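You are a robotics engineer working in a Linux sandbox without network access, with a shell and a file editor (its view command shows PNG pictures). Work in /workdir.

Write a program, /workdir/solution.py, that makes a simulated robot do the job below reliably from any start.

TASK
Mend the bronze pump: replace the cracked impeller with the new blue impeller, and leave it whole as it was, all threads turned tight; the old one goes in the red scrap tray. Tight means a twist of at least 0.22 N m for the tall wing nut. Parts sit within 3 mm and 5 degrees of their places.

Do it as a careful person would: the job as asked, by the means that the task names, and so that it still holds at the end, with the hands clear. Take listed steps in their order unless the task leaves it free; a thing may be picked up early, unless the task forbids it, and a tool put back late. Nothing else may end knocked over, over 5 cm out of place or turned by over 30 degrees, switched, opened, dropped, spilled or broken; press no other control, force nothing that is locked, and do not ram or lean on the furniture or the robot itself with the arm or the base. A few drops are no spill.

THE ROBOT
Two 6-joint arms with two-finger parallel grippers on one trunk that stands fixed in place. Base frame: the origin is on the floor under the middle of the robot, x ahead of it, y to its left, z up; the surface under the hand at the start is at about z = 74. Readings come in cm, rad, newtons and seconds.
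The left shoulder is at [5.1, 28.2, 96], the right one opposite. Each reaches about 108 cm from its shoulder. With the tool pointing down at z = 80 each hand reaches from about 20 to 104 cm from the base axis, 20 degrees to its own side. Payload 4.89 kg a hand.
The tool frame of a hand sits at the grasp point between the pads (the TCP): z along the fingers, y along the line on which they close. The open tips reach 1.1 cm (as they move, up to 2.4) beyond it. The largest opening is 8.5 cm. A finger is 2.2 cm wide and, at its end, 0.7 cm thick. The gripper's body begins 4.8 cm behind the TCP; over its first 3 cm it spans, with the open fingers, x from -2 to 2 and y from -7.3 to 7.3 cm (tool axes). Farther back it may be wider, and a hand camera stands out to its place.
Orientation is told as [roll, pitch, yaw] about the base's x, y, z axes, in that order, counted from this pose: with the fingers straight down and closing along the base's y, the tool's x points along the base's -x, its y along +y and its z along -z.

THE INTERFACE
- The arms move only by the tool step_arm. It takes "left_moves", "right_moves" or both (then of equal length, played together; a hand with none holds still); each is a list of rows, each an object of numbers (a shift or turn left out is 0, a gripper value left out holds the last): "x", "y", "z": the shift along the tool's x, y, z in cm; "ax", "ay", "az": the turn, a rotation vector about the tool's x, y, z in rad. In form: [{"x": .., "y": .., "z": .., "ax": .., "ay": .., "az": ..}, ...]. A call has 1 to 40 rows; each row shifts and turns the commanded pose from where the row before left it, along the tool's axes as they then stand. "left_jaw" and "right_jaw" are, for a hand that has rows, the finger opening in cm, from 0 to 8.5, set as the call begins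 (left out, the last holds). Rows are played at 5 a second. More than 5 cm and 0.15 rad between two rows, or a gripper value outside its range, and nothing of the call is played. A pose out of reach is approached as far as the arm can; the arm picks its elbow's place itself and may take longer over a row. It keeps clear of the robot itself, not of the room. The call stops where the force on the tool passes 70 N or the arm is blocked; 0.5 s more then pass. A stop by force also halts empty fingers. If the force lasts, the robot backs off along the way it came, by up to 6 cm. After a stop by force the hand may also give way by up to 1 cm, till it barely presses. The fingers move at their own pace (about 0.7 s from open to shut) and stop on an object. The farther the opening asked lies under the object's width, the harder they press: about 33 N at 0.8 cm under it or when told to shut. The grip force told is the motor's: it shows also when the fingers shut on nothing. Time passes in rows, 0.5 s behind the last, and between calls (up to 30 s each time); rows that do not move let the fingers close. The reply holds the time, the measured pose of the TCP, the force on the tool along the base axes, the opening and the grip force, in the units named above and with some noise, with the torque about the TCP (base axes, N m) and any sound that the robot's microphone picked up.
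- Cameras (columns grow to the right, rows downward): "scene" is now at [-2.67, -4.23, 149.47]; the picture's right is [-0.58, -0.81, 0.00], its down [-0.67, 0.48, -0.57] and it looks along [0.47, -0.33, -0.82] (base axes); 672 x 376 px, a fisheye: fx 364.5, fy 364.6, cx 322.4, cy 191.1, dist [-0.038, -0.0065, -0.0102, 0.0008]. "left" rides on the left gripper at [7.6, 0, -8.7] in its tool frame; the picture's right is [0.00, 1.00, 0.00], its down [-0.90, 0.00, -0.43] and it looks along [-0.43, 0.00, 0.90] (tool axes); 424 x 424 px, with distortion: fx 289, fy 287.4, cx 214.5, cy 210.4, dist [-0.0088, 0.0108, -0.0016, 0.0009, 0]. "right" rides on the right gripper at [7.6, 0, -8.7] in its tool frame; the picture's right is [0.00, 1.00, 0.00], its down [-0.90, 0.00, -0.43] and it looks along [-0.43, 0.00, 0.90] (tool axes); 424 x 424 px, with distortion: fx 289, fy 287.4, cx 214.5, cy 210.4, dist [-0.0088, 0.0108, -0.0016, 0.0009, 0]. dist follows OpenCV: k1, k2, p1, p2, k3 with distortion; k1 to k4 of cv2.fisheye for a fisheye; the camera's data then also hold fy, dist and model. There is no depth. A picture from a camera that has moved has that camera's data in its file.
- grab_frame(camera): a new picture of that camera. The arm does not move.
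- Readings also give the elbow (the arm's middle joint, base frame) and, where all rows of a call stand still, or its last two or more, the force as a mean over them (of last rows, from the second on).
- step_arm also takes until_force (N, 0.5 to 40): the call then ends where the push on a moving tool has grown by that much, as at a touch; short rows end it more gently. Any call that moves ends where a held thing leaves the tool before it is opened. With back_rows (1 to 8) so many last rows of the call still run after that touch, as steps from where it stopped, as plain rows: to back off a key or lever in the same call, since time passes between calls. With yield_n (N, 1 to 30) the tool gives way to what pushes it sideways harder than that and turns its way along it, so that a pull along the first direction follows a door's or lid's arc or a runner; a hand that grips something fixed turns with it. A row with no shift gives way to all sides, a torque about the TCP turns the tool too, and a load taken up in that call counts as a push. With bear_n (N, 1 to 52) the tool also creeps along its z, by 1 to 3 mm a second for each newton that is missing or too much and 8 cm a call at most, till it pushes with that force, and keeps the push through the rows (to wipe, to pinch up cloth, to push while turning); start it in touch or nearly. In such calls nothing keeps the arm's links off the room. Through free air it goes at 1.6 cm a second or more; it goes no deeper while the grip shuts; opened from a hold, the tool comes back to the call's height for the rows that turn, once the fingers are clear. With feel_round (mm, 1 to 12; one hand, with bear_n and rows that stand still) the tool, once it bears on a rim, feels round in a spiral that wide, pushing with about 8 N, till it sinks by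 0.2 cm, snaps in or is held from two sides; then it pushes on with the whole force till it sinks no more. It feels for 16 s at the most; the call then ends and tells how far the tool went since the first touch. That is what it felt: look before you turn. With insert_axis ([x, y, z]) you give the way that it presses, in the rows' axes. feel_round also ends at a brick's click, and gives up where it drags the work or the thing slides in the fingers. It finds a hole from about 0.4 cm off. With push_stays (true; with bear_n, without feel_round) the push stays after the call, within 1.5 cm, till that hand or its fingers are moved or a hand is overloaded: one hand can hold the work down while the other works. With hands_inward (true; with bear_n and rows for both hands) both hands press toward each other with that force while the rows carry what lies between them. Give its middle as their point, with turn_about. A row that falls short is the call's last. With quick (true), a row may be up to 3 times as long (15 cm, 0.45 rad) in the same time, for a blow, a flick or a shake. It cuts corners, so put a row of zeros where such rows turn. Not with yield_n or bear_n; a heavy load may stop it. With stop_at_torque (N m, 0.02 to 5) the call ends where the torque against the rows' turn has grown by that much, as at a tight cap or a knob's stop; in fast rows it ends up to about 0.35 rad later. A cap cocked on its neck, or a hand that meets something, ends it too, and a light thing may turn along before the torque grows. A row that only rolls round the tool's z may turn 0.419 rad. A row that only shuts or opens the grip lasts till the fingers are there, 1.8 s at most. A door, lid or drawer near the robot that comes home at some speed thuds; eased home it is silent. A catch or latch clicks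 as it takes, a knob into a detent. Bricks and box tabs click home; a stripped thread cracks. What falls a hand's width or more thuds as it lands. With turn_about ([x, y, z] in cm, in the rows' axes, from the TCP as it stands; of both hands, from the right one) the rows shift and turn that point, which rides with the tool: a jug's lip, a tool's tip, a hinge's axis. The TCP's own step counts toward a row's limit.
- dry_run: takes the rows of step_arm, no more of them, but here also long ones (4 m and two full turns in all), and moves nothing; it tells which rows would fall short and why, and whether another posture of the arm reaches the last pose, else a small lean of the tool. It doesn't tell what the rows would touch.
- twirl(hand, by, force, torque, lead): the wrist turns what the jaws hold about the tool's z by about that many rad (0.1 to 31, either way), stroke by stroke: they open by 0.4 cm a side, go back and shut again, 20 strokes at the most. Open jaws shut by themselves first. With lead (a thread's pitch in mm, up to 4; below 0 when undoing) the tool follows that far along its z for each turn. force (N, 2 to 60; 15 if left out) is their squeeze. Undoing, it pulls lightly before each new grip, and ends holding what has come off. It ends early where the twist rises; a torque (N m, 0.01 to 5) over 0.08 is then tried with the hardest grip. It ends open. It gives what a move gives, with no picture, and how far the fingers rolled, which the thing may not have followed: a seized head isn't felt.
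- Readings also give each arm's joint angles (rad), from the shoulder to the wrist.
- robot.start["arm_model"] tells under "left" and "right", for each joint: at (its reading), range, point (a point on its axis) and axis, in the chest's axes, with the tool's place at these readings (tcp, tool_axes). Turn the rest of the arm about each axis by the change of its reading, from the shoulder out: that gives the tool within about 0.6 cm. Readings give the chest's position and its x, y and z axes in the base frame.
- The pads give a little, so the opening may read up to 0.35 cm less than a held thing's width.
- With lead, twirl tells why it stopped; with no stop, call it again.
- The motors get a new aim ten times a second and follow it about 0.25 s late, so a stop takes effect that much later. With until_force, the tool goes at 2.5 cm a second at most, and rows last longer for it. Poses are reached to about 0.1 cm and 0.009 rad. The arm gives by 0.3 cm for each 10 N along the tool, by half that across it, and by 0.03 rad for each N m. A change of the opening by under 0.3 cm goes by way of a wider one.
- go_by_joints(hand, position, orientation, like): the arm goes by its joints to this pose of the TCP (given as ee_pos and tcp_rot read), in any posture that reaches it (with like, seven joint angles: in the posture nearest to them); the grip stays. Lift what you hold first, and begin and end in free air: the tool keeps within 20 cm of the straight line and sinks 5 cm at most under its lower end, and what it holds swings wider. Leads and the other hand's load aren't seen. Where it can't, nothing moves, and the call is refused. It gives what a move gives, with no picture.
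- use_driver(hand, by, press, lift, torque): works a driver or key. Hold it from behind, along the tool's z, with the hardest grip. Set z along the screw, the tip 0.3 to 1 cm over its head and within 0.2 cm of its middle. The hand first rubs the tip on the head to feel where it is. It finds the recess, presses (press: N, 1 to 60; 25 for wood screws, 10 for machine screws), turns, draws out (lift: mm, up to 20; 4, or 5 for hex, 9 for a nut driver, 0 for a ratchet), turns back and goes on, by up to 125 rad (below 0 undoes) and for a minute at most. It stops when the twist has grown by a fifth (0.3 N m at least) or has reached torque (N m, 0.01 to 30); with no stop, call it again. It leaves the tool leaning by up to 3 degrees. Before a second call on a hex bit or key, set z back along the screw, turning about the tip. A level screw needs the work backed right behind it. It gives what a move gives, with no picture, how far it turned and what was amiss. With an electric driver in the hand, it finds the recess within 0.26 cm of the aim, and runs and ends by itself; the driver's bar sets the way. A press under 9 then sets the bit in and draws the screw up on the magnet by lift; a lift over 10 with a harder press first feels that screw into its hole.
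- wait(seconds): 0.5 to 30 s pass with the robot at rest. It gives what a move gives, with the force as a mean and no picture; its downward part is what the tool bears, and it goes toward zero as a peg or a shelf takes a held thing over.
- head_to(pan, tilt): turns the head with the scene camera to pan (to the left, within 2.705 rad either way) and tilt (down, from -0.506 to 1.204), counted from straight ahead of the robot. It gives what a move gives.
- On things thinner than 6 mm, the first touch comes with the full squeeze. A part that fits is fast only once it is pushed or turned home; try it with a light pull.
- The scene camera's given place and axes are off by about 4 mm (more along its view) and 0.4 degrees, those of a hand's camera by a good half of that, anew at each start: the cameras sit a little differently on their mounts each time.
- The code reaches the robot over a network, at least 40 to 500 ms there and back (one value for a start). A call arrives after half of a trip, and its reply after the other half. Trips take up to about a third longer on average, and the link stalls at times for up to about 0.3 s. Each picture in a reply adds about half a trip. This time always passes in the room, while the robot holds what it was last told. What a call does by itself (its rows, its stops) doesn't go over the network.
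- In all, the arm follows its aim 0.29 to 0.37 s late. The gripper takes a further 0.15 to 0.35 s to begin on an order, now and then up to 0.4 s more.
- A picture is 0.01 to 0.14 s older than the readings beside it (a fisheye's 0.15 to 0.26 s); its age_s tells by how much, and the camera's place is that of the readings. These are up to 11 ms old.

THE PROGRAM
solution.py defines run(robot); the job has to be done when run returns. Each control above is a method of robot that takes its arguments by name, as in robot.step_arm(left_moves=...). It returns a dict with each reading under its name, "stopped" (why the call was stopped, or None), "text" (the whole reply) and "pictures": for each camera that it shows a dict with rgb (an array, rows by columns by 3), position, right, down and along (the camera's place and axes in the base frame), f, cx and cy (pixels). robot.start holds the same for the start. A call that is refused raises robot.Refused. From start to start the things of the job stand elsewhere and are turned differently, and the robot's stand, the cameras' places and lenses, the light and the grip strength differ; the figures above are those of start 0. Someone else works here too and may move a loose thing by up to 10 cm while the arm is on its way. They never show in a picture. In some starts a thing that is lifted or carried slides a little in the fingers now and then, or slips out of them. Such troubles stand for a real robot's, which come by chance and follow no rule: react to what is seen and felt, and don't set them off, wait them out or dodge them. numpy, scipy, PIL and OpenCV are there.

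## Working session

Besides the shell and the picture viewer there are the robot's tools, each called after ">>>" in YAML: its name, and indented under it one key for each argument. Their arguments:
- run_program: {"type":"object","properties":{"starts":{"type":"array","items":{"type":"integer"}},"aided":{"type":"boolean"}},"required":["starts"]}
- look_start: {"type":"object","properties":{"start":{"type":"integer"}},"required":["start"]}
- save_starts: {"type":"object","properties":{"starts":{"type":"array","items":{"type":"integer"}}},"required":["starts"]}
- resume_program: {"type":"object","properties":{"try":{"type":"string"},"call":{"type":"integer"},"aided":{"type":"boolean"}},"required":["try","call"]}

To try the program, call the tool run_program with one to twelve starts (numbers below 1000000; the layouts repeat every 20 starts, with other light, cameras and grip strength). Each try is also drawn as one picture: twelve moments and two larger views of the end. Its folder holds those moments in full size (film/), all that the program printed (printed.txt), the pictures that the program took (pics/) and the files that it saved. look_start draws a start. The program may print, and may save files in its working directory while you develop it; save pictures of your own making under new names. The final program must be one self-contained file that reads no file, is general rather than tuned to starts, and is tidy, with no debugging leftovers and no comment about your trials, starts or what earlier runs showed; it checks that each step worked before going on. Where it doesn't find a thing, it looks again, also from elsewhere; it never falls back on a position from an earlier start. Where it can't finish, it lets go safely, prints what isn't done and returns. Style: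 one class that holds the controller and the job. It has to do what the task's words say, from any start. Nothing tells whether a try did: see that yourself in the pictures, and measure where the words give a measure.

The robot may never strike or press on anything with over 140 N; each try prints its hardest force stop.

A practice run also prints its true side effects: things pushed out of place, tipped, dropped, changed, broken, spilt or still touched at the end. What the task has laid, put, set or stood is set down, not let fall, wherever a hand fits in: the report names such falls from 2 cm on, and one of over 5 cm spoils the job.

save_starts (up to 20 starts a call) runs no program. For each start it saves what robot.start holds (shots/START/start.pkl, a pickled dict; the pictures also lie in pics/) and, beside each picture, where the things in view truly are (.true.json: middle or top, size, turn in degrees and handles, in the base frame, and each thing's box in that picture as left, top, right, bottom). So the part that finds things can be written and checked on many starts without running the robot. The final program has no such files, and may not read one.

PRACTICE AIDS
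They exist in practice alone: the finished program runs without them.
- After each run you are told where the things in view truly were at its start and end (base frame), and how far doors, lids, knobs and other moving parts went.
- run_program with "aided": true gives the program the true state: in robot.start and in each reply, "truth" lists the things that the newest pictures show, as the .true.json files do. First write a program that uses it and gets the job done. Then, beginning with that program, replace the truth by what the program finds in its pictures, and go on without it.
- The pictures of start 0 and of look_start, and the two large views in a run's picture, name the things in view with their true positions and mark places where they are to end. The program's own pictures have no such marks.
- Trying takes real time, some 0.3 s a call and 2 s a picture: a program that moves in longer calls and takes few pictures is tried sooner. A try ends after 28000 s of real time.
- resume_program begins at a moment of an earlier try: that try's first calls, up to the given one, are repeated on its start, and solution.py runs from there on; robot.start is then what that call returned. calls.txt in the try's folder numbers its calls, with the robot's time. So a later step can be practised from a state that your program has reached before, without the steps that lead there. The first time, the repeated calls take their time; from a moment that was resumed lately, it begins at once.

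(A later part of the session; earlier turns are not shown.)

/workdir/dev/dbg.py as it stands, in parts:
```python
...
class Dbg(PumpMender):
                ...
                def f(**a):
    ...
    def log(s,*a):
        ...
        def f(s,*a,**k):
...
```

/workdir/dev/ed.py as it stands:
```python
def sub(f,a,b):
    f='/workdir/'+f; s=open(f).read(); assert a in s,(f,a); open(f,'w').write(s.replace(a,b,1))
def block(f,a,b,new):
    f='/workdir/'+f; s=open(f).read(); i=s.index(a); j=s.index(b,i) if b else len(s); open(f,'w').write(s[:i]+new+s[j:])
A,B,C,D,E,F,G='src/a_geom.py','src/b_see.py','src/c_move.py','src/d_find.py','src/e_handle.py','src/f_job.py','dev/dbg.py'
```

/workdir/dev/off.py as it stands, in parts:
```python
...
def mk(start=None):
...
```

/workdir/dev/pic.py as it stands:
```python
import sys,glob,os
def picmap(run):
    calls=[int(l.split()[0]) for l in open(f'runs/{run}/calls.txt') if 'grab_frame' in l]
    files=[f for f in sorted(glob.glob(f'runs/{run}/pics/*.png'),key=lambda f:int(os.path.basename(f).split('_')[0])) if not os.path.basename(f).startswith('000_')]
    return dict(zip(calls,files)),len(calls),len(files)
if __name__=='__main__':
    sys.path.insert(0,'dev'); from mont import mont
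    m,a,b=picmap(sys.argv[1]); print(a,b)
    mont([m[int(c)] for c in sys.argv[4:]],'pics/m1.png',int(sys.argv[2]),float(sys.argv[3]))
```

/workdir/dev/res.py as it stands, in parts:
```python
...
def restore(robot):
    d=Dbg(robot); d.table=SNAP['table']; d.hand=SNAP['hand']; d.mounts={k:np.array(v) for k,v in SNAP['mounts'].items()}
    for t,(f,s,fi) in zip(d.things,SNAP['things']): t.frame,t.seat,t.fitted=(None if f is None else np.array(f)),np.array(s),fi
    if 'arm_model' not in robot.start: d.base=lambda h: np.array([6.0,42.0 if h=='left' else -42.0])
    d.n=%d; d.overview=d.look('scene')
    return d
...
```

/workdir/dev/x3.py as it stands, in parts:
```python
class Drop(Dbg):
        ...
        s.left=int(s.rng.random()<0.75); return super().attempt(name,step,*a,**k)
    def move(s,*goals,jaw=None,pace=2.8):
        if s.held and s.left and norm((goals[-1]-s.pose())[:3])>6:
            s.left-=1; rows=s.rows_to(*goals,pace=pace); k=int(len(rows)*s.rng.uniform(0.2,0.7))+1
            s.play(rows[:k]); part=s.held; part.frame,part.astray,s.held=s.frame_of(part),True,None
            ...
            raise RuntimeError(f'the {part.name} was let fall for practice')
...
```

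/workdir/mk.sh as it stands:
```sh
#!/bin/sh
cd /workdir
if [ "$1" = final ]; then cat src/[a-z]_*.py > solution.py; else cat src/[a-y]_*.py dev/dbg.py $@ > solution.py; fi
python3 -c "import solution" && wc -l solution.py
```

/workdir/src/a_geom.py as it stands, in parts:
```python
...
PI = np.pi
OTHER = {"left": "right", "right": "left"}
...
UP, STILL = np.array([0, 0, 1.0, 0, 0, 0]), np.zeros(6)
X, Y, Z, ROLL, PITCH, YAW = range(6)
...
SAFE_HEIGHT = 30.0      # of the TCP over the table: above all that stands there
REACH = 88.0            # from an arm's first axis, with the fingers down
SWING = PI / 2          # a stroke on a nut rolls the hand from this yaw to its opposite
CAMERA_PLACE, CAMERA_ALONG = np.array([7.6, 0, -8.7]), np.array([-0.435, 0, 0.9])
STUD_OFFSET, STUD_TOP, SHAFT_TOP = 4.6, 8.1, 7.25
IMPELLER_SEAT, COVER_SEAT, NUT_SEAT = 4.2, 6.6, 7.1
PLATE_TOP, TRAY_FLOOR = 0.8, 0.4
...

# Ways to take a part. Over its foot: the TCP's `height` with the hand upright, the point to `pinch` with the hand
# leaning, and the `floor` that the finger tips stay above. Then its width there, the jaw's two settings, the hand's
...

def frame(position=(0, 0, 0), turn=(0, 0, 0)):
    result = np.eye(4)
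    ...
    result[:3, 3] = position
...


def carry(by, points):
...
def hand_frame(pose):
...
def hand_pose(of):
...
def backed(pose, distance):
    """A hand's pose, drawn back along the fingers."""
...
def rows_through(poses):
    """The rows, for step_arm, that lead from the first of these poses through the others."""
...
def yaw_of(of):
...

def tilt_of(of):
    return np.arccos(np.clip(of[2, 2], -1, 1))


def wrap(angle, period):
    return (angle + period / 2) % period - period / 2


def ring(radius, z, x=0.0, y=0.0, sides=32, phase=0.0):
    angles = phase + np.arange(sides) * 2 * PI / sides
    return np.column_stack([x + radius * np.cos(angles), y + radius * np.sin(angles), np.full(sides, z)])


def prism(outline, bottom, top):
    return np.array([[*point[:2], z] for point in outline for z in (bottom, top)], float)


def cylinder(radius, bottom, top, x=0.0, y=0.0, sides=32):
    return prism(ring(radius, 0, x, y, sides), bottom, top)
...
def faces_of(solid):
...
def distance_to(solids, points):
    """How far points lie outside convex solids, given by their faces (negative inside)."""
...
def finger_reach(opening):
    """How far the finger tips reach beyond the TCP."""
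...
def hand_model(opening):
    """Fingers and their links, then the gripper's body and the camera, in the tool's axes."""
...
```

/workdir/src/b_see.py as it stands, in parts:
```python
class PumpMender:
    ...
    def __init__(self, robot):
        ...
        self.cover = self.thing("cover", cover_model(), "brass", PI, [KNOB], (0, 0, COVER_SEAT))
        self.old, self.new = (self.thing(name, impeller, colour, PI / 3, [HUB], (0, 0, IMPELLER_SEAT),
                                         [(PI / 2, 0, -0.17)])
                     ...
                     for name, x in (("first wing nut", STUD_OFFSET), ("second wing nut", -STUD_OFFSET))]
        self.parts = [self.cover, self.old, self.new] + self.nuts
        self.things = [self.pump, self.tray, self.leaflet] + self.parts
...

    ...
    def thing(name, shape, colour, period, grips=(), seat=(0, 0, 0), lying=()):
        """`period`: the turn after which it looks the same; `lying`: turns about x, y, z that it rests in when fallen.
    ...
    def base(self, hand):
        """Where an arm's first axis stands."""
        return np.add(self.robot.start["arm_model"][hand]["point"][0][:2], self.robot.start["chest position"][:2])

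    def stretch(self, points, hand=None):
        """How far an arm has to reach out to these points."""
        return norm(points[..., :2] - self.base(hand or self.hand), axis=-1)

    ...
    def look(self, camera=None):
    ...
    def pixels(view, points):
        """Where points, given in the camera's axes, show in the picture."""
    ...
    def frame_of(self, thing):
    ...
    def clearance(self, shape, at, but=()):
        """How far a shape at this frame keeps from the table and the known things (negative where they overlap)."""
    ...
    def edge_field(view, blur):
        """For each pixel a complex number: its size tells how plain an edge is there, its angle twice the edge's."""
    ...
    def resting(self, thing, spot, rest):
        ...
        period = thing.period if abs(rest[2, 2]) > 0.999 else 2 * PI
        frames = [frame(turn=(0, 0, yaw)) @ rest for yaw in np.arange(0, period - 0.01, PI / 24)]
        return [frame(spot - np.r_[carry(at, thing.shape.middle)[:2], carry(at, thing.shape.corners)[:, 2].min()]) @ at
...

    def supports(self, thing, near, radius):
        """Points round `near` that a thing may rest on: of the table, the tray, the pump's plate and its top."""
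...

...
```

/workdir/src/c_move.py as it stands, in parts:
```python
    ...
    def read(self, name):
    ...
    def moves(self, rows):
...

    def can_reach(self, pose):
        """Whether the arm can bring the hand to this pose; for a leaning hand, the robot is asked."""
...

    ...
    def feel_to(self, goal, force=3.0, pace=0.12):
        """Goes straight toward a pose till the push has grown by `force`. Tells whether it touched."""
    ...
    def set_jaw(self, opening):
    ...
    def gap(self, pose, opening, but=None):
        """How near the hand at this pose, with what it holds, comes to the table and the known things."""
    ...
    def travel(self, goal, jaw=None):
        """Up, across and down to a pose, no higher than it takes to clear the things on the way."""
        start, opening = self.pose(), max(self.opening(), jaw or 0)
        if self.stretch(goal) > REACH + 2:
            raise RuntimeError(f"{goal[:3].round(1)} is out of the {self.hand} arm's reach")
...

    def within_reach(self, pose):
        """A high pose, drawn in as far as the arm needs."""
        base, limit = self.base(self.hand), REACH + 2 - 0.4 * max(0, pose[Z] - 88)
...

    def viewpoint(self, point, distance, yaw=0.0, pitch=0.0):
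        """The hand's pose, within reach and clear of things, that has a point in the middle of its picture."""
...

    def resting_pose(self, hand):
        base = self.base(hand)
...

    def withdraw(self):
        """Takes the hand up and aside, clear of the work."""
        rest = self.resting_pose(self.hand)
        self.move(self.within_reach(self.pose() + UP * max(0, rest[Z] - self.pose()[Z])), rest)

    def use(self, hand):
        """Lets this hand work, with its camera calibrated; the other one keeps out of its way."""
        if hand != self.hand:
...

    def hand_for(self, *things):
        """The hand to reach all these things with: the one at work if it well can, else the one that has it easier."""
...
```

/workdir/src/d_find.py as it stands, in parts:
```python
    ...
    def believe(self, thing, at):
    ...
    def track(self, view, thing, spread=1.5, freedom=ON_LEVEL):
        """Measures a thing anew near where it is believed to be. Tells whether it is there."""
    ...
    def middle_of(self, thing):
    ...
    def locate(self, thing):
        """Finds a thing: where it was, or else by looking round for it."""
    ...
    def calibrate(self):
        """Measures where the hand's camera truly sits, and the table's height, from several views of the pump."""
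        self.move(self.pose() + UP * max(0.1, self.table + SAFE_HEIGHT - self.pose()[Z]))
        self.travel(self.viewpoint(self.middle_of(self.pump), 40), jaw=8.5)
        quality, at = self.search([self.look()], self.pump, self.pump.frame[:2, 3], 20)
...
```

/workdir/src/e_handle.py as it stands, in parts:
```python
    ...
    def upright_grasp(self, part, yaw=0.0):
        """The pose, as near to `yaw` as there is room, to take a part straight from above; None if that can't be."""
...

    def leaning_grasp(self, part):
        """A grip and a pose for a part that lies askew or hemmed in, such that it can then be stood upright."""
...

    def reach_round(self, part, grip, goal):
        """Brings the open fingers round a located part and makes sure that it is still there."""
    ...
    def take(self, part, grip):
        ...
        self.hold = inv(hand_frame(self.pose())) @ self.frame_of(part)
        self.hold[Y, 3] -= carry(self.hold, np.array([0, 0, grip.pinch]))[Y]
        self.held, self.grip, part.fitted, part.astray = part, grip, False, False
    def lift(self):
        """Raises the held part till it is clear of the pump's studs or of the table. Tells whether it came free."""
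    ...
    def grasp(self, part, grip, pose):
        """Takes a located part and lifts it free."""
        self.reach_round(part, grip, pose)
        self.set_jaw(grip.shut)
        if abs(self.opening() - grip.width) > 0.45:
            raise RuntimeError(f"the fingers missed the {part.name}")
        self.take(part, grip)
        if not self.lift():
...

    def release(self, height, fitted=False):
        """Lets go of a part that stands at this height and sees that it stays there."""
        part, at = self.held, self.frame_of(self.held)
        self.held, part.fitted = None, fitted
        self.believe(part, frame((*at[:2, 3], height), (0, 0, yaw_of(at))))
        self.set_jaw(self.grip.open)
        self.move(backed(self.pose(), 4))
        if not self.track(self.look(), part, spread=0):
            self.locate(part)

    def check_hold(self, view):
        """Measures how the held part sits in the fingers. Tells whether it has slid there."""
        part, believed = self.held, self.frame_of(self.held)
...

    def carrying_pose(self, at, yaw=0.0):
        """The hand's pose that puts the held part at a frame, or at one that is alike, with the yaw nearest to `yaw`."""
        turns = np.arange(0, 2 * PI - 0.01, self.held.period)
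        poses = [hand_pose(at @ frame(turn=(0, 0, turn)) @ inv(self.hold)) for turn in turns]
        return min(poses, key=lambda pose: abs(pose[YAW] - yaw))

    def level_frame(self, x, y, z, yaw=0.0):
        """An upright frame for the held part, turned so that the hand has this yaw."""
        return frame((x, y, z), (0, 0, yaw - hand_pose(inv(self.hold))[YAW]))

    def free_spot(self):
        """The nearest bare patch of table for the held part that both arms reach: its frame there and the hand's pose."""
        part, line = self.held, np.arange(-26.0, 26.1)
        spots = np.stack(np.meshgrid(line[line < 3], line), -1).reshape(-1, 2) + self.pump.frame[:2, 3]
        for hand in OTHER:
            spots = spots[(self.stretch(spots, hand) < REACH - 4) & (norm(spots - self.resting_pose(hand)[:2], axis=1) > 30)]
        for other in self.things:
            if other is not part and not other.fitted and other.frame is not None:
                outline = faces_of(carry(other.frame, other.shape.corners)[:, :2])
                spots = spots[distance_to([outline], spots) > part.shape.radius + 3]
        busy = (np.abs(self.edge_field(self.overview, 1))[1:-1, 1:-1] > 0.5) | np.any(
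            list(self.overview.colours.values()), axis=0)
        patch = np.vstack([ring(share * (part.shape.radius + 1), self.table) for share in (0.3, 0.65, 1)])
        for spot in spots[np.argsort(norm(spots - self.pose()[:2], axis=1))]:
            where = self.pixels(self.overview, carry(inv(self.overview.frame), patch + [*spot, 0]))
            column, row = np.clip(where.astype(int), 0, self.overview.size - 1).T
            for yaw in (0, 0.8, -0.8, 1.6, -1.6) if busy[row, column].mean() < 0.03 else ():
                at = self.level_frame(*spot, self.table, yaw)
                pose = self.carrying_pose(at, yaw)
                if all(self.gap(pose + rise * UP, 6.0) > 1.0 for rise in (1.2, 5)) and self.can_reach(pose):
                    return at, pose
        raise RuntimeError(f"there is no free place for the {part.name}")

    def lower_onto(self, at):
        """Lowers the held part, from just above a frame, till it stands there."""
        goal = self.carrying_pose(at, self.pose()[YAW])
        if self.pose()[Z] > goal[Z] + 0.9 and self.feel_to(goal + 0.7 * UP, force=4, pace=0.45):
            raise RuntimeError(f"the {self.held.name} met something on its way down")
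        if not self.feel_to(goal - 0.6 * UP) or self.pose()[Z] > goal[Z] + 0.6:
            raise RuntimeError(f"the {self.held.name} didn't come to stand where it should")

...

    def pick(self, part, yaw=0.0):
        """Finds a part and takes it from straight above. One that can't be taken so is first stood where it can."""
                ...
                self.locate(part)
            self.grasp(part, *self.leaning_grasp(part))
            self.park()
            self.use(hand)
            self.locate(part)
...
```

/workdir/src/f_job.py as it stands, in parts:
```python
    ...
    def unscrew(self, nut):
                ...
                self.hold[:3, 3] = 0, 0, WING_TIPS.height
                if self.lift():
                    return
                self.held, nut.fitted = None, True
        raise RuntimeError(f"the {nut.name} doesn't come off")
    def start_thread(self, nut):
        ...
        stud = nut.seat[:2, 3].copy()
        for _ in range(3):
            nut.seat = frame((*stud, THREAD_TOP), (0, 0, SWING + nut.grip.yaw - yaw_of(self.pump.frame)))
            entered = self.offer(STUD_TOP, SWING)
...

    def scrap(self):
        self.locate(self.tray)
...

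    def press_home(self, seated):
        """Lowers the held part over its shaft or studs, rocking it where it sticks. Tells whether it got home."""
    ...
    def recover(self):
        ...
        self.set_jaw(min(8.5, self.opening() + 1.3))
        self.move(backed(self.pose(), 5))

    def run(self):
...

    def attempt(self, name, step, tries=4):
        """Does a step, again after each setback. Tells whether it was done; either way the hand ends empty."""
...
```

View /workdir/runs/019_start6/film.png

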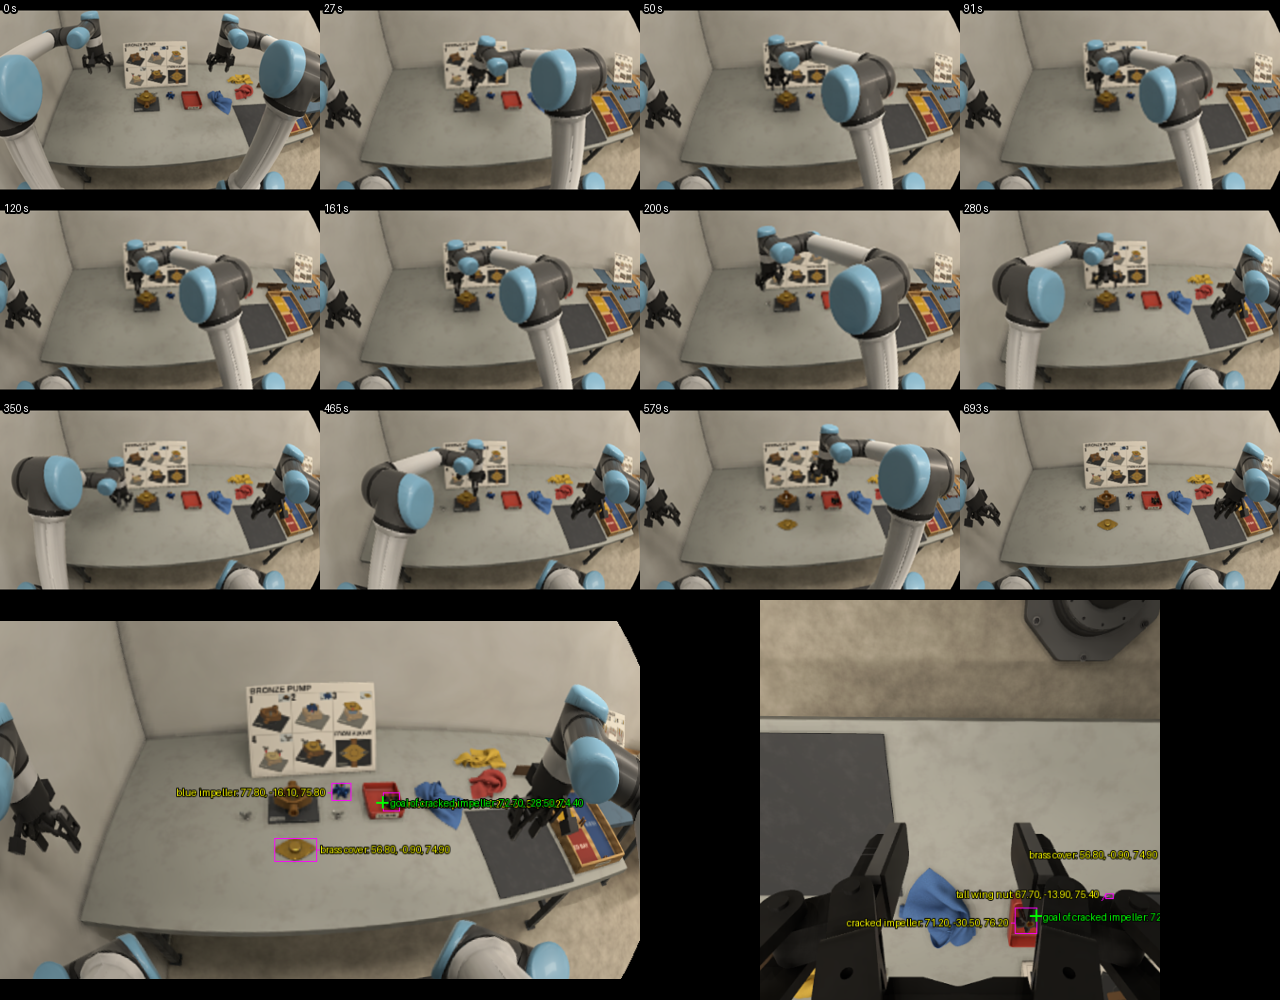

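```bash
cd /workdir && cat > /tmp/e3.py <<'E'
exec(open('dev/ed.py').read())
block(A,'# Ways to take a part','def frame(','')
sub(A,'''def prism(outline''','''def prism(outline''')
sub(A,'''REACH = 88.0            # from an arm's first axis, with the fingers down
''','''REST_HEIGHT = 64.0      # of a hand that keeps out of the way
REACH = 88.0            # from an arm's first axis, with the fingers down at the table
''')
sub(A,'''def tilt_of(of):
    return np.arccos(np.clip(of[2, 2], -1, 1))
''','''def tilt_of(of):
    return np.arccos(np.clip(of[2, 2], -1, 1))


def slant_of(tool):
    """How far a hand's fingers point away from straight down."""
    return PI - tilt_of(tool)


def set_on(shape, turned, spot=(0, 0, 0)):
    """The frame of a shape, turned like this, that rests on a level with its middle over `spot`, a point of the level."""
    return frame(spot - np.r_[carry(turned, shape.middle)[:2], carry(turned, shape.corners)[:, 2].min()]) @ turned


def alike(thing, at):
    """All the frames at which a thing looks as it does at this one."""
    return [at @ frame(turn=(0, 0, turn)) for turn in np.arange(0, 2 * PI - 0.01, thing.period)]
''')
with open('/workdir/'+A,'a') as f: f.write('''

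def way_to_take(width, open_to, pinch, axes, pull=5, height=None, yaw=None):
    """A grip across this `width` of a part, at `pinch` over its foot, closing along one of these `axes` of the part.

    `pull` is the hardest that the part is lifted with (N). From straight above, the TCP is at `height` over the foot
    and the hand has this `yaw` against the part's (None where any will do).
    """
    return SimpleNamespace(width=width, open=open_to, shut=max(0.0, width - 0.25 - 0.05 * pull - 0.4), pull=pull,
                           pinch=np.array([0, 0, pinch]), axes=np.array(axes, float), height=height, yaw=yaw)


HUB = way_to_take(2.15, 3.6, 3.2, ring(1, 0, sides=24), pull=25, height=4.9)
VANE_TIPS = way_to_take(5.45, 6.6, 1.2, ring(1, 0, sides=6, phase=0.18), pull=15)
KNOB = way_to_take(3.27, 4.6, 1.46, ring(1, 0, sides=24), pull=15, height=3.05)
WING_TIPS = way_to_take(3.55, 4.8, 2.15, [(1, 0, 0), (-1, 0, 0)], height=3.9, yaw=PI / 2)
WING_FLATS = way_to_take(0.4, 4.8, 2.3, [(0, 1, 0), (0, -1, 0)], height=4.2, yaw=0.0)
NUT_HUB = way_to_take(1.15, 2.8, 1.2, WING_FLATS.axes)
NUT_ENDS = way_to_take(2.83, 3.9, 1.42, [(0, 0, 1), (0, 0, -1)])
''')
sub(A,'def way_to_take(width, open_to, pinch, axes, pull=5, height=None, yaw=None):','def way_to_take(width, jaw, pinch, axes, pull=5, height=None, yaw=None):')
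sub(A,'''    `pull` is the hardest that the part is lifted with (N). From straight above, the TCP is at `height` over the foot
    and the hand has this `yaw` against the part's (None where any will do).
    """
    return SimpleNamespace(width=width, open=open_to, shut=max(0.0, width - 0.25 - 0.05 * pull - 0.4), pull=pull,
                           pinch=np.array([0, 0, pinch]), axes=np.array(axes, float), height=height, yaw=yaw)''',
'''    `jaw` holds the open and the shut setting; `pull` is the hardest that the part is lifted with (N). From straight
    above, the TCP is at `height` over the foot and the hand has this `yaw` against the part's (None: any will do).
    """
    return SimpleNamespace(width=width, open=jaw[0], shut=jaw[1], pinch=np.array([0, 0, pinch]),
                           axes=np.array(axes, float), pull=pull, height=height, yaw=yaw)''')
for a,b in (('2.15, 3.6,','2.15, (3.6, 0.5),'),('5.45, 6.6,','5.45, (6.6, 4.2),'),('3.27, 4.6,','3.27, (4.6, 1.8),'),('3.55, 4.8,','3.55, (4.8, 2.7),'),('0.4, 4.8,','0.4, (4.8, 0.0),'),('1.15, 2.8,','1.15, (2.8, 0.0),'),('2.83, 3.9,','2.83, (3.9, 1.8),')):
    sub(A,'way_to_take('+a,'way_to_take('+b)

block(B,'        self.old, self.new = (','        self.parts = ','''        self.old, self.new = (self.thing(name, impeller, colour, PI / 3, [HUB, VANE_TIPS], (0, 0, IMPELLER_SEAT),
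                                         [(tilt, 0, -0.18) for tilt in (PI / 2, 2.36, PI)])
                              for name, colour in (("old impeller", "black"), ("new impeller", "blue")))
        self.nuts = [self.thing(name, nut, None, PI, [WING_TIPS, NUT_HUB, NUT_ENDS], (x, 0, NUT_SEAT),
                                [(0, 1.12, 0), (1.73, 0, 0)])
                     for name, x in (("first wing nut", STUD_OFFSET), ("second wing nut", -STUD_OFFSET))]
''')
block(B,'''        frames = [frame(turn=(0, 0, yaw)) @ rest for''','    def supports(','''        return [set_on(thing.shape, frame(turn=(0, 0, yaw)) @ rest, spot) for yaw in np.arange(0, period - 0.01, PI / 24)]

''')
sub(B,'''        """Where an arm's first axis stands."""
        return np.add(self.robot.start["arm_model"][hand]["point"][0][:2], self.robot.start["chest position"][:2])''',
'''        """The point of an arm's first axis that is level with its second."""
        return np.add(self.robot.start["arm_model"][hand]["point"][0], self.robot.start["chest position"])''')
sub(B,'self.base(hand or self.hand), axis=-1)','self.base(hand or self.hand)[:2], axis=-1)')

block(C,'    def can_reach(','    def move(','''    def overreach(self, pose):
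        """By how much a pose asks for more than the upper arm and the forearm span."""
        wrist, fingers = backed(pose, WRIST_BEHIND)[:3] - self.base(self.hand), hand_frame(pose)[:3, 2]
        lean = np.arctan2(fingers[:2] @ wrist[:2] / norm(wrist[:2]), -fingers[2])
        out = np.sqrt(max(0, wrist[:2] @ wrist[:2] - WRIST_ASIDE ** 2))
        return np.hypot(out - WRIST_LINK * np.cos(lean), wrist[2] - WRIST_LINK * np.sin(lean)) - ARM_SPAN

    def within_reach(self, pose):
        """A pose, drawn in as far as the arm needs."""
        inward = np.r_[(self.base(self.hand) - pose[:3])[:2] / self.stretch(pose), 0, 0, 0, 0]
        while self.overreach(pose) > 0 and self.stretch(pose) > 30:
            pose = pose + 0.25 * inward
        return pose

    def can_reach(self, pose):
        """Whether the arm can bring the hand to this pose; for a leaning hand, the robot is asked as well."""
        if self.overreach(pose) > 0 or slant_of(hand_frame(pose)) < 0.2:
            return self.overreach(pose) <= 0
        rows = rows_through(np.vstack([np.linspace(self.pose(), backed(pose, 4), 9), pose]))
        return "fall short" not in self.robot.dry_run(**self.moves(rows))["text"]

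''')
block(C,'    def within_reach(self, pose):\n        """A high pose','    def viewpoint(','')
sub(C,'if self.stretch(goal) > REACH + 2:','if self.overreach(goal) > 0.5:')
sub(A,'SWING = PI / 2 ','''ARM_SPAN, WRIST_LINK, WRIST_ASIDE, WRIST_BEHIND = 80.3, 10.0, 13.3, 24.2
SWING = PI / 2 ''')
block(C,'    def resting_pose(','    def use(','''    def withdraw(self):
        """Takes the hand up, aside and high, clear of the work and of the other arm."""
        base, high = self.base(self.hand), max(self.pose()[Z], self.table + SAFE_HEIGHT)
        self.move(self.within_reach(np.r_[self.pose()[:2], high, 0, 0, 0]),
                  np.r_[base[:2] + [31, -2 * np.sign(base[Y])], self.table + REST_HEIGHT, 0, 0, 0])

''')
sub(D,'''        self.move(self.pose() + UP * max(0.1, self.table + SAFE_HEIGHT - self.pose()[Z]))
''','')

block(E,'    def leaning_grasp(','    def reach_round(','''    def pinches(self, part, rest):
        """Ways to take a part as it lies that let it be set down turned like `rest`: (cost, grip, the tool's frame)."""
        at = self.frame_of(part)
        rests = [set_on(part.shape, turned) @ inv(at) for turned in alike(part, rest)]
        for rank, grip in enumerate(part.grips):
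            hand, reach = hand_model(grip.width), finger_reach(grip.width)
            for axis, lean in product(grip.axes @ at[:3, :3].T, np.linspace(-0.96, 0.96, 25)):
                yaw, roll = np.arctan2(-axis[X], axis[Y]), np.arcsin(np.clip(axis[Z], -1, 1))
                if abs(yaw) > 2.0 or abs(roll) > 0.7:
                    continue
                pinch = frame(carry(at, grip.pinch), (0, 0, yaw)) @ frame(turn=(roll, 0, 0)) @ hand_frame(lean * np.eye(6)[PITCH])
                onward = min(rests, key=lambda onward: slant_of(onward @ pinch))
                slant = max(slant_of(pinch), slant_of(onward @ pinch))
                for depth, side in product((0.65, 0.45, 0.3, 0.17), (0, 1, -1)) if slant < 1.02 else ():
                    tool = pinch @ frame((side * (1.1 - depth), 0, depth - reach))
                    if min(carry(tool, hand.points)[:, 2].min() - self.table, carry(onward @ tool, hand.points)[:, 2].min()) > 0:
                        yield slant + 0.3 * abs(roll) + 0.03 * abs(yaw) + 0.1 * (rank + abs(side)) - depth, grip, tool

    def regrasp(self, part):
        """How to better a part that lies askew or hemmed in: a grip, the hand's pose, and the turn to set it down in.

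        It is stood upright, or turned part of the way, or else moved as it lies to where there is room.
        """
        at = self.frame_of(part)
        rests = part.rests[:1] + [rest for rest in part.rests[1:2] if tilt_of(at) > 2.0] + [at]
        for rest in rests:
            for _, grip, tool in sorted(self.pinches(part, rest), key=lambda option: option[0]):
                pose = hand_pose(tool)
                way = [pose, backed(pose, 1.5)] + [backed(pose, 3) + rise * UP for rise in (0, 3, 6)]
                if (self.gap(pose, grip.width + 0.3) > 0 and all(self.gap(step, grip.open) > 0.08 for step in way)
                        and self.can_reach(pose)):
                    return grip, pose, rest
        raise RuntimeError(f"the fingers can't get at the {part.name}")

''')
sub(E,'carry(self.hold, np.array([0, 0, grip.pinch]))[Y]','carry(self.hold, grip.pinch)[Y]')
sub(E,'''        self.reach_round(part, grip, pose)
        self.set_jaw(grip.shut)
''','''        self.reach_round(part, grip, pose)
        if not part.fitted and self.gap(self.pose() - 0.4 * UP, grip.width, part) < 0:
            self.feel_to(self.pose() - 0.6 * UP, force=2, pace=0.06)
        self.set_jaw(grip.shut)
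''')
block(E,'    def release(','    def check_hold(','''    def release(self, height, fitted=False):
        """Lets go of a part that rests on a level at this height and sees that it stays there."""
        part, at = self.held, self.frame_of(self.held)
        turned = frame(turn=(0, 0, yaw_of(at))) if tilt_of(at) < 0.3 else at
        self.held, part.fitted = None, fitted
        self.believe(part, set_on(part.shape, turned, np.r_[carry(at, part.shape.middle)[:2], height]))
        self.set_jaw(self.grip.open)
        self.move(backed(self.pose(), 4))
        if not self.track(self.look(), part, spread=0):
            self.locate(part)

''')
block(E,'    def carrying_pose(','    def pick(','''    def carrying_pose(self, at, yaw=0.0):
        """The hand's pose that puts the held part at a frame, or at one that is alike, with the yaw nearest to `yaw`."""
        return min((hand_pose(option @ inv(self.hold)) for option in alike(self.held, at)), key=lambda pose: abs(pose[YAW] - yaw))

    def placing_pose(self, spot, yaw=0.0, rest=np.eye(4)):
        """The hand's pose, with this yaw, that rests the held part on a level over `spot`, turned like `rest`."""
        tool = min((set_on(self.held.shape, turned) @ inv(self.hold) for turned in alike(self.held, rest)), key=slant_of)
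        return hand_pose(frame(spot, (0, 0, yaw - hand_pose(tool)[YAW])) @ tool)

    def free_spot(self, rest):
        """The nearest bare patch of table for the held part that both arms reach, and the hand's yaw there.

        A part that isn't yet upright gets room all round for a leaning hand.
        """
        part, line, room = self.held, np.arange(-26.0, 26.1), 3 if tilt_of(rest) < 0.3 else 9
        spots = np.stack(np.meshgrid(line[line < 3], line, 0), -1).reshape(-1, 3) + self.pump.frame[:3, 3]
        spots = spots[(self.stretch(spots) < REACH + 5 - 3 * room) & (self.stretch(spots, OTHER[self.hand]) < REACH - 2)]
        for other in self.things:
            if other is not part and not other.fitted and other.frame is not None:
                outline = faces_of(carry(other.frame, other.shape.corners)[:, :2])
                spots = spots[distance_to([outline], spots[:, :2]) > part.shape.radius + room]
        busy = (np.abs(self.edge_field(self.overview, 1))[1:-1, 1:-1] > 0.5) | np.any(
            list(self.overview.colours.values()), axis=0)
        patch = np.vstack([ring(share * (part.shape.radius + 1), 0) for share in (0.3, 0.65, 1)])
        for spot in spots[np.argsort(norm(spots - self.pose()[:3], axis=1))]:
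            where = self.pixels(self.overview, carry(inv(self.overview.frame), patch + spot))
            column, row = np.clip(where.astype(int), 0, self.overview.size - 1).T
            for yaw in (0, 0.8, -0.8, 1.6, -1.6) if busy[row, column].mean() < 0.03 else ():
                pose = self.placing_pose(spot, yaw, rest)
                if all(self.gap(pose + rise * UP, 6.6) > 0.9 for rise in (1.2, 5)) and self.can_reach(pose):
                    return spot, yaw
        raise RuntimeError(f"there is no free place for the {part.name}")

    def lower_to(self, goal):
        """Lowers the held part, from just above the pose in which it should rest, till it does."""
        if self.pose()[Z] > goal[Z] + 0.9 and self.feel_to(goal + 0.7 * UP, force=4, pace=0.45):
            raise RuntimeError(f"the {self.held.name} met something on its way down")
        if not self.feel_to(goal - 0.8 * UP) or self.pose()[Z] > goal[Z] + 0.6:
            raise RuntimeError(f"the {self.held.name} didn't come to rest where it should")

    def park(self, rest=np.eye(4)):
        """Sets the held part on a free patch of the table."""
        spot, yaw = self.free_spot(rest)
        self.travel(self.placing_pose(spot, yaw, rest) + 1.5 * UP)
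        if self.check_hold(self.look()):
            self.move(self.placing_pose(spot, yaw, rest) + 1.5 * UP)
        self.lower_to(self.placing_pose(spot, yaw, rest))
        self.release(self.table)

''')
sub(E,'''        for _ in range(3):
            if part is self.new:''','''        for _ in range(5):
            if part is self.new:''')
sub(E,'''            self.grasp(part, *self.leaning_grasp(part))
            self.park()
''','''            grip, pose, rest = self.regrasp(part)
            self.grasp(part, grip, pose)
            self.park(rest)
''')
block(F,'    def scrap(','    def press_home(','''    def scrapped(self):
        place = carry(inv(self.tray.frame), self.middle_of(self.old))
        return not self.old.astray and (np.abs(place) < (4.0, 5.0, 3.6)).all()

    def scrap(self):
        self.locate(self.tray)
        if not self.old.fitted:
            self.locate(self.old)
            if self.scrapped():
                return
        self.use(self.hand_for(self.tray))
        self.pick(self.old)
        self.new.seat = frame((0, 0, IMPELLER_SEAT), (0, 0, yaw_of(self.old.seat)))
        self.travel(self.placing_pose(self.tray.frame[:3, 3]) + 4.2 * UP)
        view = self.look()
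        self.check_hold(view)
        if not self.track(view, self.tray):
            raise RuntimeError("the scrap tray is no longer under the hand")
        goal = self.placing_pose(self.tray.frame[:3, 3]) + TRAY_FLOOR * UP
        self.move(goal + 3.8 * UP)
        self.lower_to(goal)
        self.release(self.table + TRAY_FLOOR)
        if not self.scrapped():
            raise RuntimeError("the old impeller is not in the scrap tray")

''')
sub(F,'''        self.move(backed(self.pose(), 5))
''','''        self.feel_to(backed(self.pose(), 5), force=10, pace=0.5)
''')
sub(F,'''                if self.lift():
                    return self.park()''','''                if self.lift():
                    at = self.frame_of(self.held)
                    return self.park(self.held.rests[0] if tilt_of(at) < 0.5 else at)''')
sub(F,'def attempt(self, name, step, tries=4)','def attempt(self, name, step, tries=5)')
block(G,'    def leaning_grasp(','    def check_hold(','''    def regrasp(s,part):
        g,p,r=super().regrasp(part); s.log('  regrasp',part.name,'width',g.width,p,'tilt',tilt_of(s.frame_of(part)),'->',tilt_of(r)); return g,p,r
''')
sub('dev/res.py',"np.array([6.0,42.0 if h=='left' else -42.0])","np.array([6.0,42.0 if h=='left' else -42.0,96.0])")
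E
python3 /tmp/e3.py && ./mk.sh && cat > dev/t10.py <<'E'
exec(open('dev/off.py').read())
m=mk(); m.hand='right'; m.pose=lambda:np.array([60,0,90,0,0,0.]); m.opening=lambda:5
print(m.base('right'),[round(m.overreach(np.array(p)),1) for p in ([97.7,-35.6,80,0,0,0],[85,25,77,0,0.9,0.5],[75,-12,77,0,.8,0],[75,-12,77,0,.55,0],[75,-12,77,0,.8,1.3],[68,14,77,0,.55,0],[68,14,77,0,.55,-.65])])
m.pump.frame=frame((66.7,4,74),(0,0,-PI/2)); m.tray.frame=frame((67.7,-23.5,74),(0,0,-PI/2)); m.leaflet.frame=frame((90,4,74))
rng=np.random.default_rng(0)
from collections import Counter
def trial(part,rest,n,R):
    C=Counter(); T=[]; bad=[]
    part.fitted=False
    while sum(C.values())<n:
        xy=rng.uniform(-R,R,2); onp=abs(xy[0])<5.5 and abs(xy[1])<7.5
        at=set_on(part.shape,frame(turn=(0,0,rng.uniform(-PI,PI)))@rest,np.r_[xy+[66.7,4],74+0.8*onp]+[0,0,.001])
        if m.clearance(part.shape,at,[part])<-0.01: continue
        part.frame=at; t0=time.time()
        if m.upright_grasp(part) is not None: k='std'
        else:
            try: g,p,r=m.regrasp(part); k=f'{g.width}->{tilt_of(r):.1f}'
            except RuntimeError: k='none'; bad.append(xy.round(1).tolist())
        C[k+(' plate' if onp else '')]+=1; T.append(time.time()-t0)
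    part.frame=None; print(part.name,round(tilt_of(rest),2),dict(sorted(C.items())),'cpu',round(max(T),1),bad)
for rest in m.nuts[0].rests: trial(m.nuts[0],rest,50,12)
for rest in m.new.rests: trial(m.new,rest,15,13)
trial(m.cover,np.eye(4),10,14)
E
python3 dev/t10.py
```

```text
1348 solution.py
[  6.02 -42.01  96.  ] [np.float64(1.1), np.float64(35.0), np.float64(3.1), np.float64(-2.7), np.float64(-2.0), np.float64(3.3), np.float64(-4.3)]
first wing nut 0.0 {'1.15->0.0': 4, '1.15->0.0 plate': 2, '3.55->0.0': 5, '3.55->0.0 plate': 7, 'std': 31, 'std plate': 1} cpu 1.9 []
first wing nut 1.12 {'1.15->0.0': 28, '1.15->0.0 plate': 3, '1.15->1.1': 10, '1.15->1.1 plate': 3, '2.83->1.1 plate': 3, 'none': 2, 'none plate': 1} cpu 3.2 [[-1.9, 9.1], [4.7, -4.1], [6.9, 1.4]]
first wing nut 1.73 {'2.83->1.7': 5, '2.83->1.7 plate': 4, '3.55->0.0': 10, '3.55->0.0 plate': 1, '3.55->1.7': 15, '3.55->1.7 plate': 3, 'none': 2, 'none plate': 10} cpu 0.7 [[11.8, -5.6], [4.7, 2.1], [-0.6, -5.8], [-7.2, 3.3], [-2.4, -4.9], [-3.5, 3.3], [3.7, -6.0], [-1.4, 6.6], [5.2, -0.4], [2.3, 5.3], [4.2, 1.6], [2.7, 3.9]]
new impeller 0.0 {'2.15->0.0 plate': 2, 'std': 12, 'std plate': 1} cpu 1.3 []
new impeller 1.57 {'2.15->0.0': 3, '2.15->1.6': 1, '5.45->0.0': 6, '5.45->0.0 plate': 1, '5.45->1.6': 4} cpu 2.5 []
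new impeller 2.36 {'5.45->1.6': 13, '5.45->2.4': 2} cpu 8.0 []
new impeller 3.14 {'5.45->1.6': 13, '5.45->1.6 plate': 1, '5.45->3.1': 1} cpu 2.0 []
cover 0.0 {'std': 8, 'std plate': 2} cpu 0.0 []
```

```bash
cd /workdir && ./mk.sh dev/x3.py
```

```text
1365 solution.py
```

>>> run_program:
  starts: [5,6,12,14,17,3]
  aided: true

```text
start 5: the program ran to its end; ended at 698 s after 344 calls; force stops 1, the hardest at 70 N; side effects: none; picture: runs/020_start5/film.png
truly, at the start (base frame, cm): blue impeller middle [64.8, -1.7, 75.8], turned -176.0 degrees; brass cover middle [56.7, 14.0, 81.5], turned -90.0 degrees; tall wing nut middle [56.7, 18.6, 82.5], turned -90.0 degrees; tall wing nut middle [56.7, 9.4, 82.5], turned -90.0 degrees; red scrap tray top [57.7, -13.5, 74.4], turned -90.0 degrees; red scrap tray middle [57.7, -13.5, 75.6], turned -90.0 degrees; bronze pump body middle [56.7, 14.0, 78.0], turned -90.0 degrees; blue towel middle [57.7, -32.8, 75.5], its own corners [[59.5, -26.0, 74.2], [62.7, -33.8, 74.1], [56.1, -41.6, 74.1], [45.4, -35.2, 74.1]], 27% lying open; leaflet middle [85.2, 25.9, 87.3], turned -84.0 degrees
truly, at the end (base frame, cm): blue impeller middle [64.8, -1.7, 75.8], turned -176.0 degrees; brass cover middle [56.7, 14.0, 81.5], turned -90.0 degrees; tall wing nut middle [39.5, 33.0, 74.6], turned 92.0 degrees; tall wing nut middle [56.7, 9.4, 82.5], turned -90.0 degrees; red scrap tray top [57.7, -13.5, 74.4], turned -90.0 degrees
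While trying to take off the first wing nut: the first wing nut was let fall for practice
While trying to take off the first wing nut: the first wing nut slipped out of the fingers
While trying to take off the first wing nut: the first wing nut doesn't stay upright
While trying to take off the first wing nut: the first wing nut slipped out of the fingers
While trying to take off the first wing nut: the first wing nut is stuck
Not done: take off the first wing nut; take off the second wing nut; take off the cover; put the old impeller in the scrap tray; fit the new impeller; put the cover back; screw on the first wing nut; screw on the second wing nut; tighten the first wing nut; tighten the second wing nut
t 698.3 calls 344 cpu 95

start 6: the program ran to its end; ended at 968 s after 331 calls; force stops 0; side effects: none; picture: runs/020_start6/film.png
truly, at the start (base frame, cm): blue impeller middle [77.8, -16.1, 75.8], turned 22.0 degrees; brass cover middle [71.7, -1.0, 81.5], turned -90.0 degrees; tall wing nut middle [71.7, 3.6, 82.5], turned -90.0 degrees; red scrap tray top [72.7, -28.5, 74.4], turned -90.0 degrees; blue towel middle [72.7, -47.8, 75.5], its own corners [[74.5, -41.0, 74.2], [77.7, -48.8, 74.1], [71.1, -56.6, 74.1], [60.4, -50.2, 74.1]], 27% lying open; red scrap tray middle [72.7, -28.5, 75.6], turned -90.0 degrees; bronze pump body middle [71.7, -1.0, 78.0], turned -90.0 degrees; red wiper middle [79.0, -70.8, 75.5], its own corners [[73.2, -61.5, 74.1], [73.8, -70.7, 74.1], [85.8, -75.0, 74.1], [80.8, -64.1, 74.3]], 27% lying open
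truly, at the end (base frame, cm): brass cover middle [71.7, -1.0, 81.5], turned -90.0 degrees; tall wing nut middle [53.6, 3.2, 74.6], turned 89.0 degrees; tall wing nut middle [69.8, -14.1, 75.4], turned -91.0 degrees; cracked impeller middle [71.1, -30.4, 76.2], turned 70.0 degrees; red scrap tray top [72.7, -28.5, 74.4], turned -90.0 degrees
While trying to take off the first wing nut: the first wing nut was let fall for practice
While trying to put the old impeller in the scrap tray: the old impeller was let fall for practice
While trying to put the cover back: the cover was let fall for practice
While trying to put the cover back: the cover slipped out of the fingers
While trying to screw on the first wing nut: the first wing nut was let fall for practice
While trying to screw on the first wing nut: the fingers met something on their way to the first wing nut
While trying to screw on the first wing nut: the fingers met something on their way to the first wing nut
While trying to screw on the first wing nut: the fingers met something on their way to the first wing nut
While trying to screw on the first wing nut: the fingers met something on their way to the first wing nut
Not done: screw on the first wing nut; screw on the second wing nut; tighten the first wing nut; tighten the second wing nut
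t 968.1 calls 331 cpu 172

start 12: the program ran to its end; ended at 239 s after 81 calls; force stops 0; side effects: none; picture: runs/020_start12/film.png
truly, at the start (base frame, cm): blue impeller middle [44.9, 4.9, 75.8], turned 139.0 degrees; brass cover middle [61.7, 9.0, 81.5], turned -90.0 degrees; tall wing nut middle [61.7, 13.6, 82.5], turned -90.0 degrees; tall wing nut middle [61.7, 4.4, 82.5], turned -90.0 degrees; red scrap tray top [66.2, -11.0, 74.4], turned 43.0 degrees; red scrap tray middle [66.2, -11.0, 75.6], turned 43.0 degrees; blue towel middle [62.7, -37.8, 75.5], its own corners [[64.5, -31.0, 74.2], [67.7, -38.8, 74.1], [61.1, -46.6, 74.1], [50.4, -40.2, 74.1]], 27% lying open; bronze pump body middle [61.7, 9.0, 78.0], turned -90.0 degrees; leaflet middle [88.4, 4.4, 87.3], turned -86.0 degrees
truly, at the end (base frame, cm): blue impeller middle [44.9, 4.9, 75.8], turned 139.0 degrees; brass cover middle [61.7, 9.0, 81.5], turned -90.0 degrees; tall wing nut middle [60.6, 18.9, 75.4], turned -66.0 degrees; tall wing nut middle [61.7, 4.4, 82.5], turned -90.0 degrees; red scrap tray top [66.2, -11.0, 74.4], turned 43.0 degrees
While trying to take off the first wing nut: the first wing nut was let fall for practice
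While trying to take off the first wing nut: the fingers can't get at the first wing nut
While trying to take off the first wing nut: the fingers can't get at the first wing nut
While trying to take off the first wing nut: the fingers can't get at the first wing nut
While trying to take off the first wing nut: the fingers can't get at the first wing nut
Not done: take off the first wing nut; take off the second wing nut; take off the cover; put the old impeller in the scrap tray; fit the new impeller; put the cover back; screw on the first wing nut; screw on the second wing nut; tighten the first wing nut; tighten the second wing nut
t 238.8 calls 81 cpu 39

start 14: the program ran to its end; ended at 521 s after 165 calls; force stops 0; side effects: none; picture: runs/020_start14/film.png
truly, at the start (base frame, cm): blue impeller middle [50.5, 16.0, 75.8], turned 24.0 degrees; brass cover middle [61.7, 19.0, 81.5], turned -90.0 degrees; tall wing nut middle [61.7, 23.6, 82.5], turned -90.0 degrees; tall wing nut middle [61.7, 14.4, 82.5], turned -90.0 degrees; red scrap tray top [62.7, -8.5, 74.4], turned -90.0 degrees; red scrap tray middle [62.7, -8.5, 75.6], turned -90.0 degrees; blue towel middle [62.7, -27.8, 75.5], its own corners [[64.5, -21.0, 74.2], [67.7, -28.8, 74.1], [61.1, -36.6, 74.1], [50.4, -30.2, 74.1]], 27% lying open; bronze pump body middle [61.7, 19.0, 78.0], turned -90.0 degrees
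truly, at the end (base frame, cm): blue impeller middle [50.5, 16.0, 75.8], turned 24.0 degrees; brass cover middle [61.7, 19.0, 81.5], turned -90.0 degrees; tall wing nut middle [50.7, 24.0, 75.4], turned 90.0 degrees; tall wing nut middle [59.3, 10.1, 74.8], turned -79.0 degrees; red scrap tray top [62.7, -8.5, 74.4], turned -90.0 degrees
While trying to take off the first wing nut: the first wing nut was let fall for practice
While trying to take off the first wing nut: the first wing nut is stuck
While trying to take off the second wing nut: the second wing nut was let fall for practice
While trying to take off the second wing nut: the fingers can't get at the second wing nut
While trying to take off the second wing nut: the fingers can't get at the second wing nut
While trying to take off the second wing nut: the fingers can't get at the second wing nut
While trying to take off the second wing nut: the fingers can't get at the second wing nut
Not done: take off the second wing nut; take off the cover; put the old impeller in the scrap tray; fit the new impeller; put the cover back; screw on the first wing nut; screw on the second wing nut; tighten the first wing nut; tighten the second wing nut
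t 520.4 calls 165 cpu 70

start 17: the program ran to its end; ended at 1322 s after 461 calls; force stops 0; side effects: none; picture: runs/020_start17/film.png
truly, at the start (base frame, cm): blue impeller middle [62.3, 9.6, 75.8], turned 56.0 degrees; brass cover middle [76.7, 14.0, 81.5], turned -90.0 degrees; tall wing nut middle [76.7, 18.6, 82.5], turned -90.0 degrees; tall wing nut middle [76.7, 9.4, 82.5], turned -90.0 degrees; red scrap tray top [75.6, -10.0, 74.4], turned -89.0 degrees; red scrap tray middle [75.6, -10.0, 75.6], turned -89.0 degrees; blue towel middle [77.7, -32.8, 75.5], its own corners [[79.5, -26.0, 74.2], [82.7, -33.8, 74.1], [76.1, -41.6, 74.1], [65.4, -35.2, 74.1]], 27% lying open; bronze pump body middle [76.7, 14.0, 78.0], turned -90.0 degrees
truly, at the end (base frame, cm): brass cover middle [76.6, 13.9, 81.5], turned -91.0 degrees; tall wing nut middle [76.7, 18.6, 82.5], turned -32.0 degrees; tall wing nut middle [76.6, 9.4, 82.5], turned 149.0 degrees; cracked impeller middle [75.5, -10.0, 76.2], turned -90.0 degrees; red scrap tray top [75.6, -10.0, 74.4], turned -89.0 degrees
While trying to take off the first wing nut: the first wing nut was let fall for practice
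While trying to take off the second wing nut: the second wing nut was let fall for practice
While trying to take off the cover: the cover was let fall for practice
While trying to put the cover back: the cover was let fall for practice
While trying to screw on the first wing nut: the first wing nut was let fall for practice
The first wing nut holds a twist of 0.42 N m.
The second wing nut holds a twist of 0.39 N m.
The pump is mended.
t 1321.4 calls 461 cpu 136

start 3: the program ran to its end; ended at 1182 s after 415 calls; force stops 0; side effects: none; picture: runs/020_start3/film.png
truly, at the start (base frame, cm): blue impeller middle [68.2, -5.8, 75.8], turned -75.0 degrees; brass cover middle [71.7, 9.0, 81.5], turned -90.0 degrees; tall wing nut middle [71.7, 13.6, 82.5], turned -90.0 degrees; tall wing nut middle [71.7, 4.4, 82.5], turned -90.0 degrees; red scrap tray top [72.7, -18.5, 74.4], turned -90.0 degrees; blue towel middle [72.7, -37.8, 75.5], its own corners [[74.5, -31.0, 74.2], [77.7, -38.8, 74.1], [71.1, -46.6, 74.1], [60.4, -40.2, 74.1]], 27% lying open; red scrap tray middle [72.7, -18.5, 75.6], turned -90.0 degrees; bronze pump body middle [71.7, 9.0, 78.0], turned -90.0 degrees; red wiper middle [79.0, -60.8, 75.5], its own corners [[73.2, -51.5, 74.1], [73.8, -60.7, 74.1], [85.8, -65.0, 74.1], [80.8, -54.1, 74.3]], 27% lying open
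truly, at the end (base frame, cm): brass cover middle [72.0, 9.3, 81.5], turned -92.0 degrees; tall wing nut middle [61.9, 17.6, 75.4], turned -82.0 degrees; tall wing nut middle [72.2, 13.9, 82.5], turned -7.0 degrees; cracked impeller middle [72.9, -18.6, 76.2], turned -89.0 degrees; red scrap tray top [72.7, -18.5, 74.4], turned -90.0 degrees
While trying to take off the first wing nut: the first wing nut was let fall for practice
While trying to take off the cover: the cover was let fall for practice
While trying to fit the new impeller: the new impeller was let fall for practice
While trying to put the cover back: the cover was let fall for practice
While trying to screw on the first wing nut: the first wing nut was let fall for practice
While trying to screw on the second wing nut: [61.7 19.8 79.7] is out of the right arm's reach
While trying to screw on the second wing nut: [61.7 19.8 79.7] is out of the right arm's reach
While trying to screw on the second wing nut: [61.7 19.8 79.7] is out of the right arm's reach
While trying to screw on the second wing nut: [61.7 19.8 79.7] is out of the right arm's reach
While trying to screw on the second wing nut: [61.7 19.8 79.7] is out of the right arm's reach
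Not done: screw on the second wing nut; tighten the first wing nut; tighten the second wing nut
t 1182.1 calls 415 cpu 144
```

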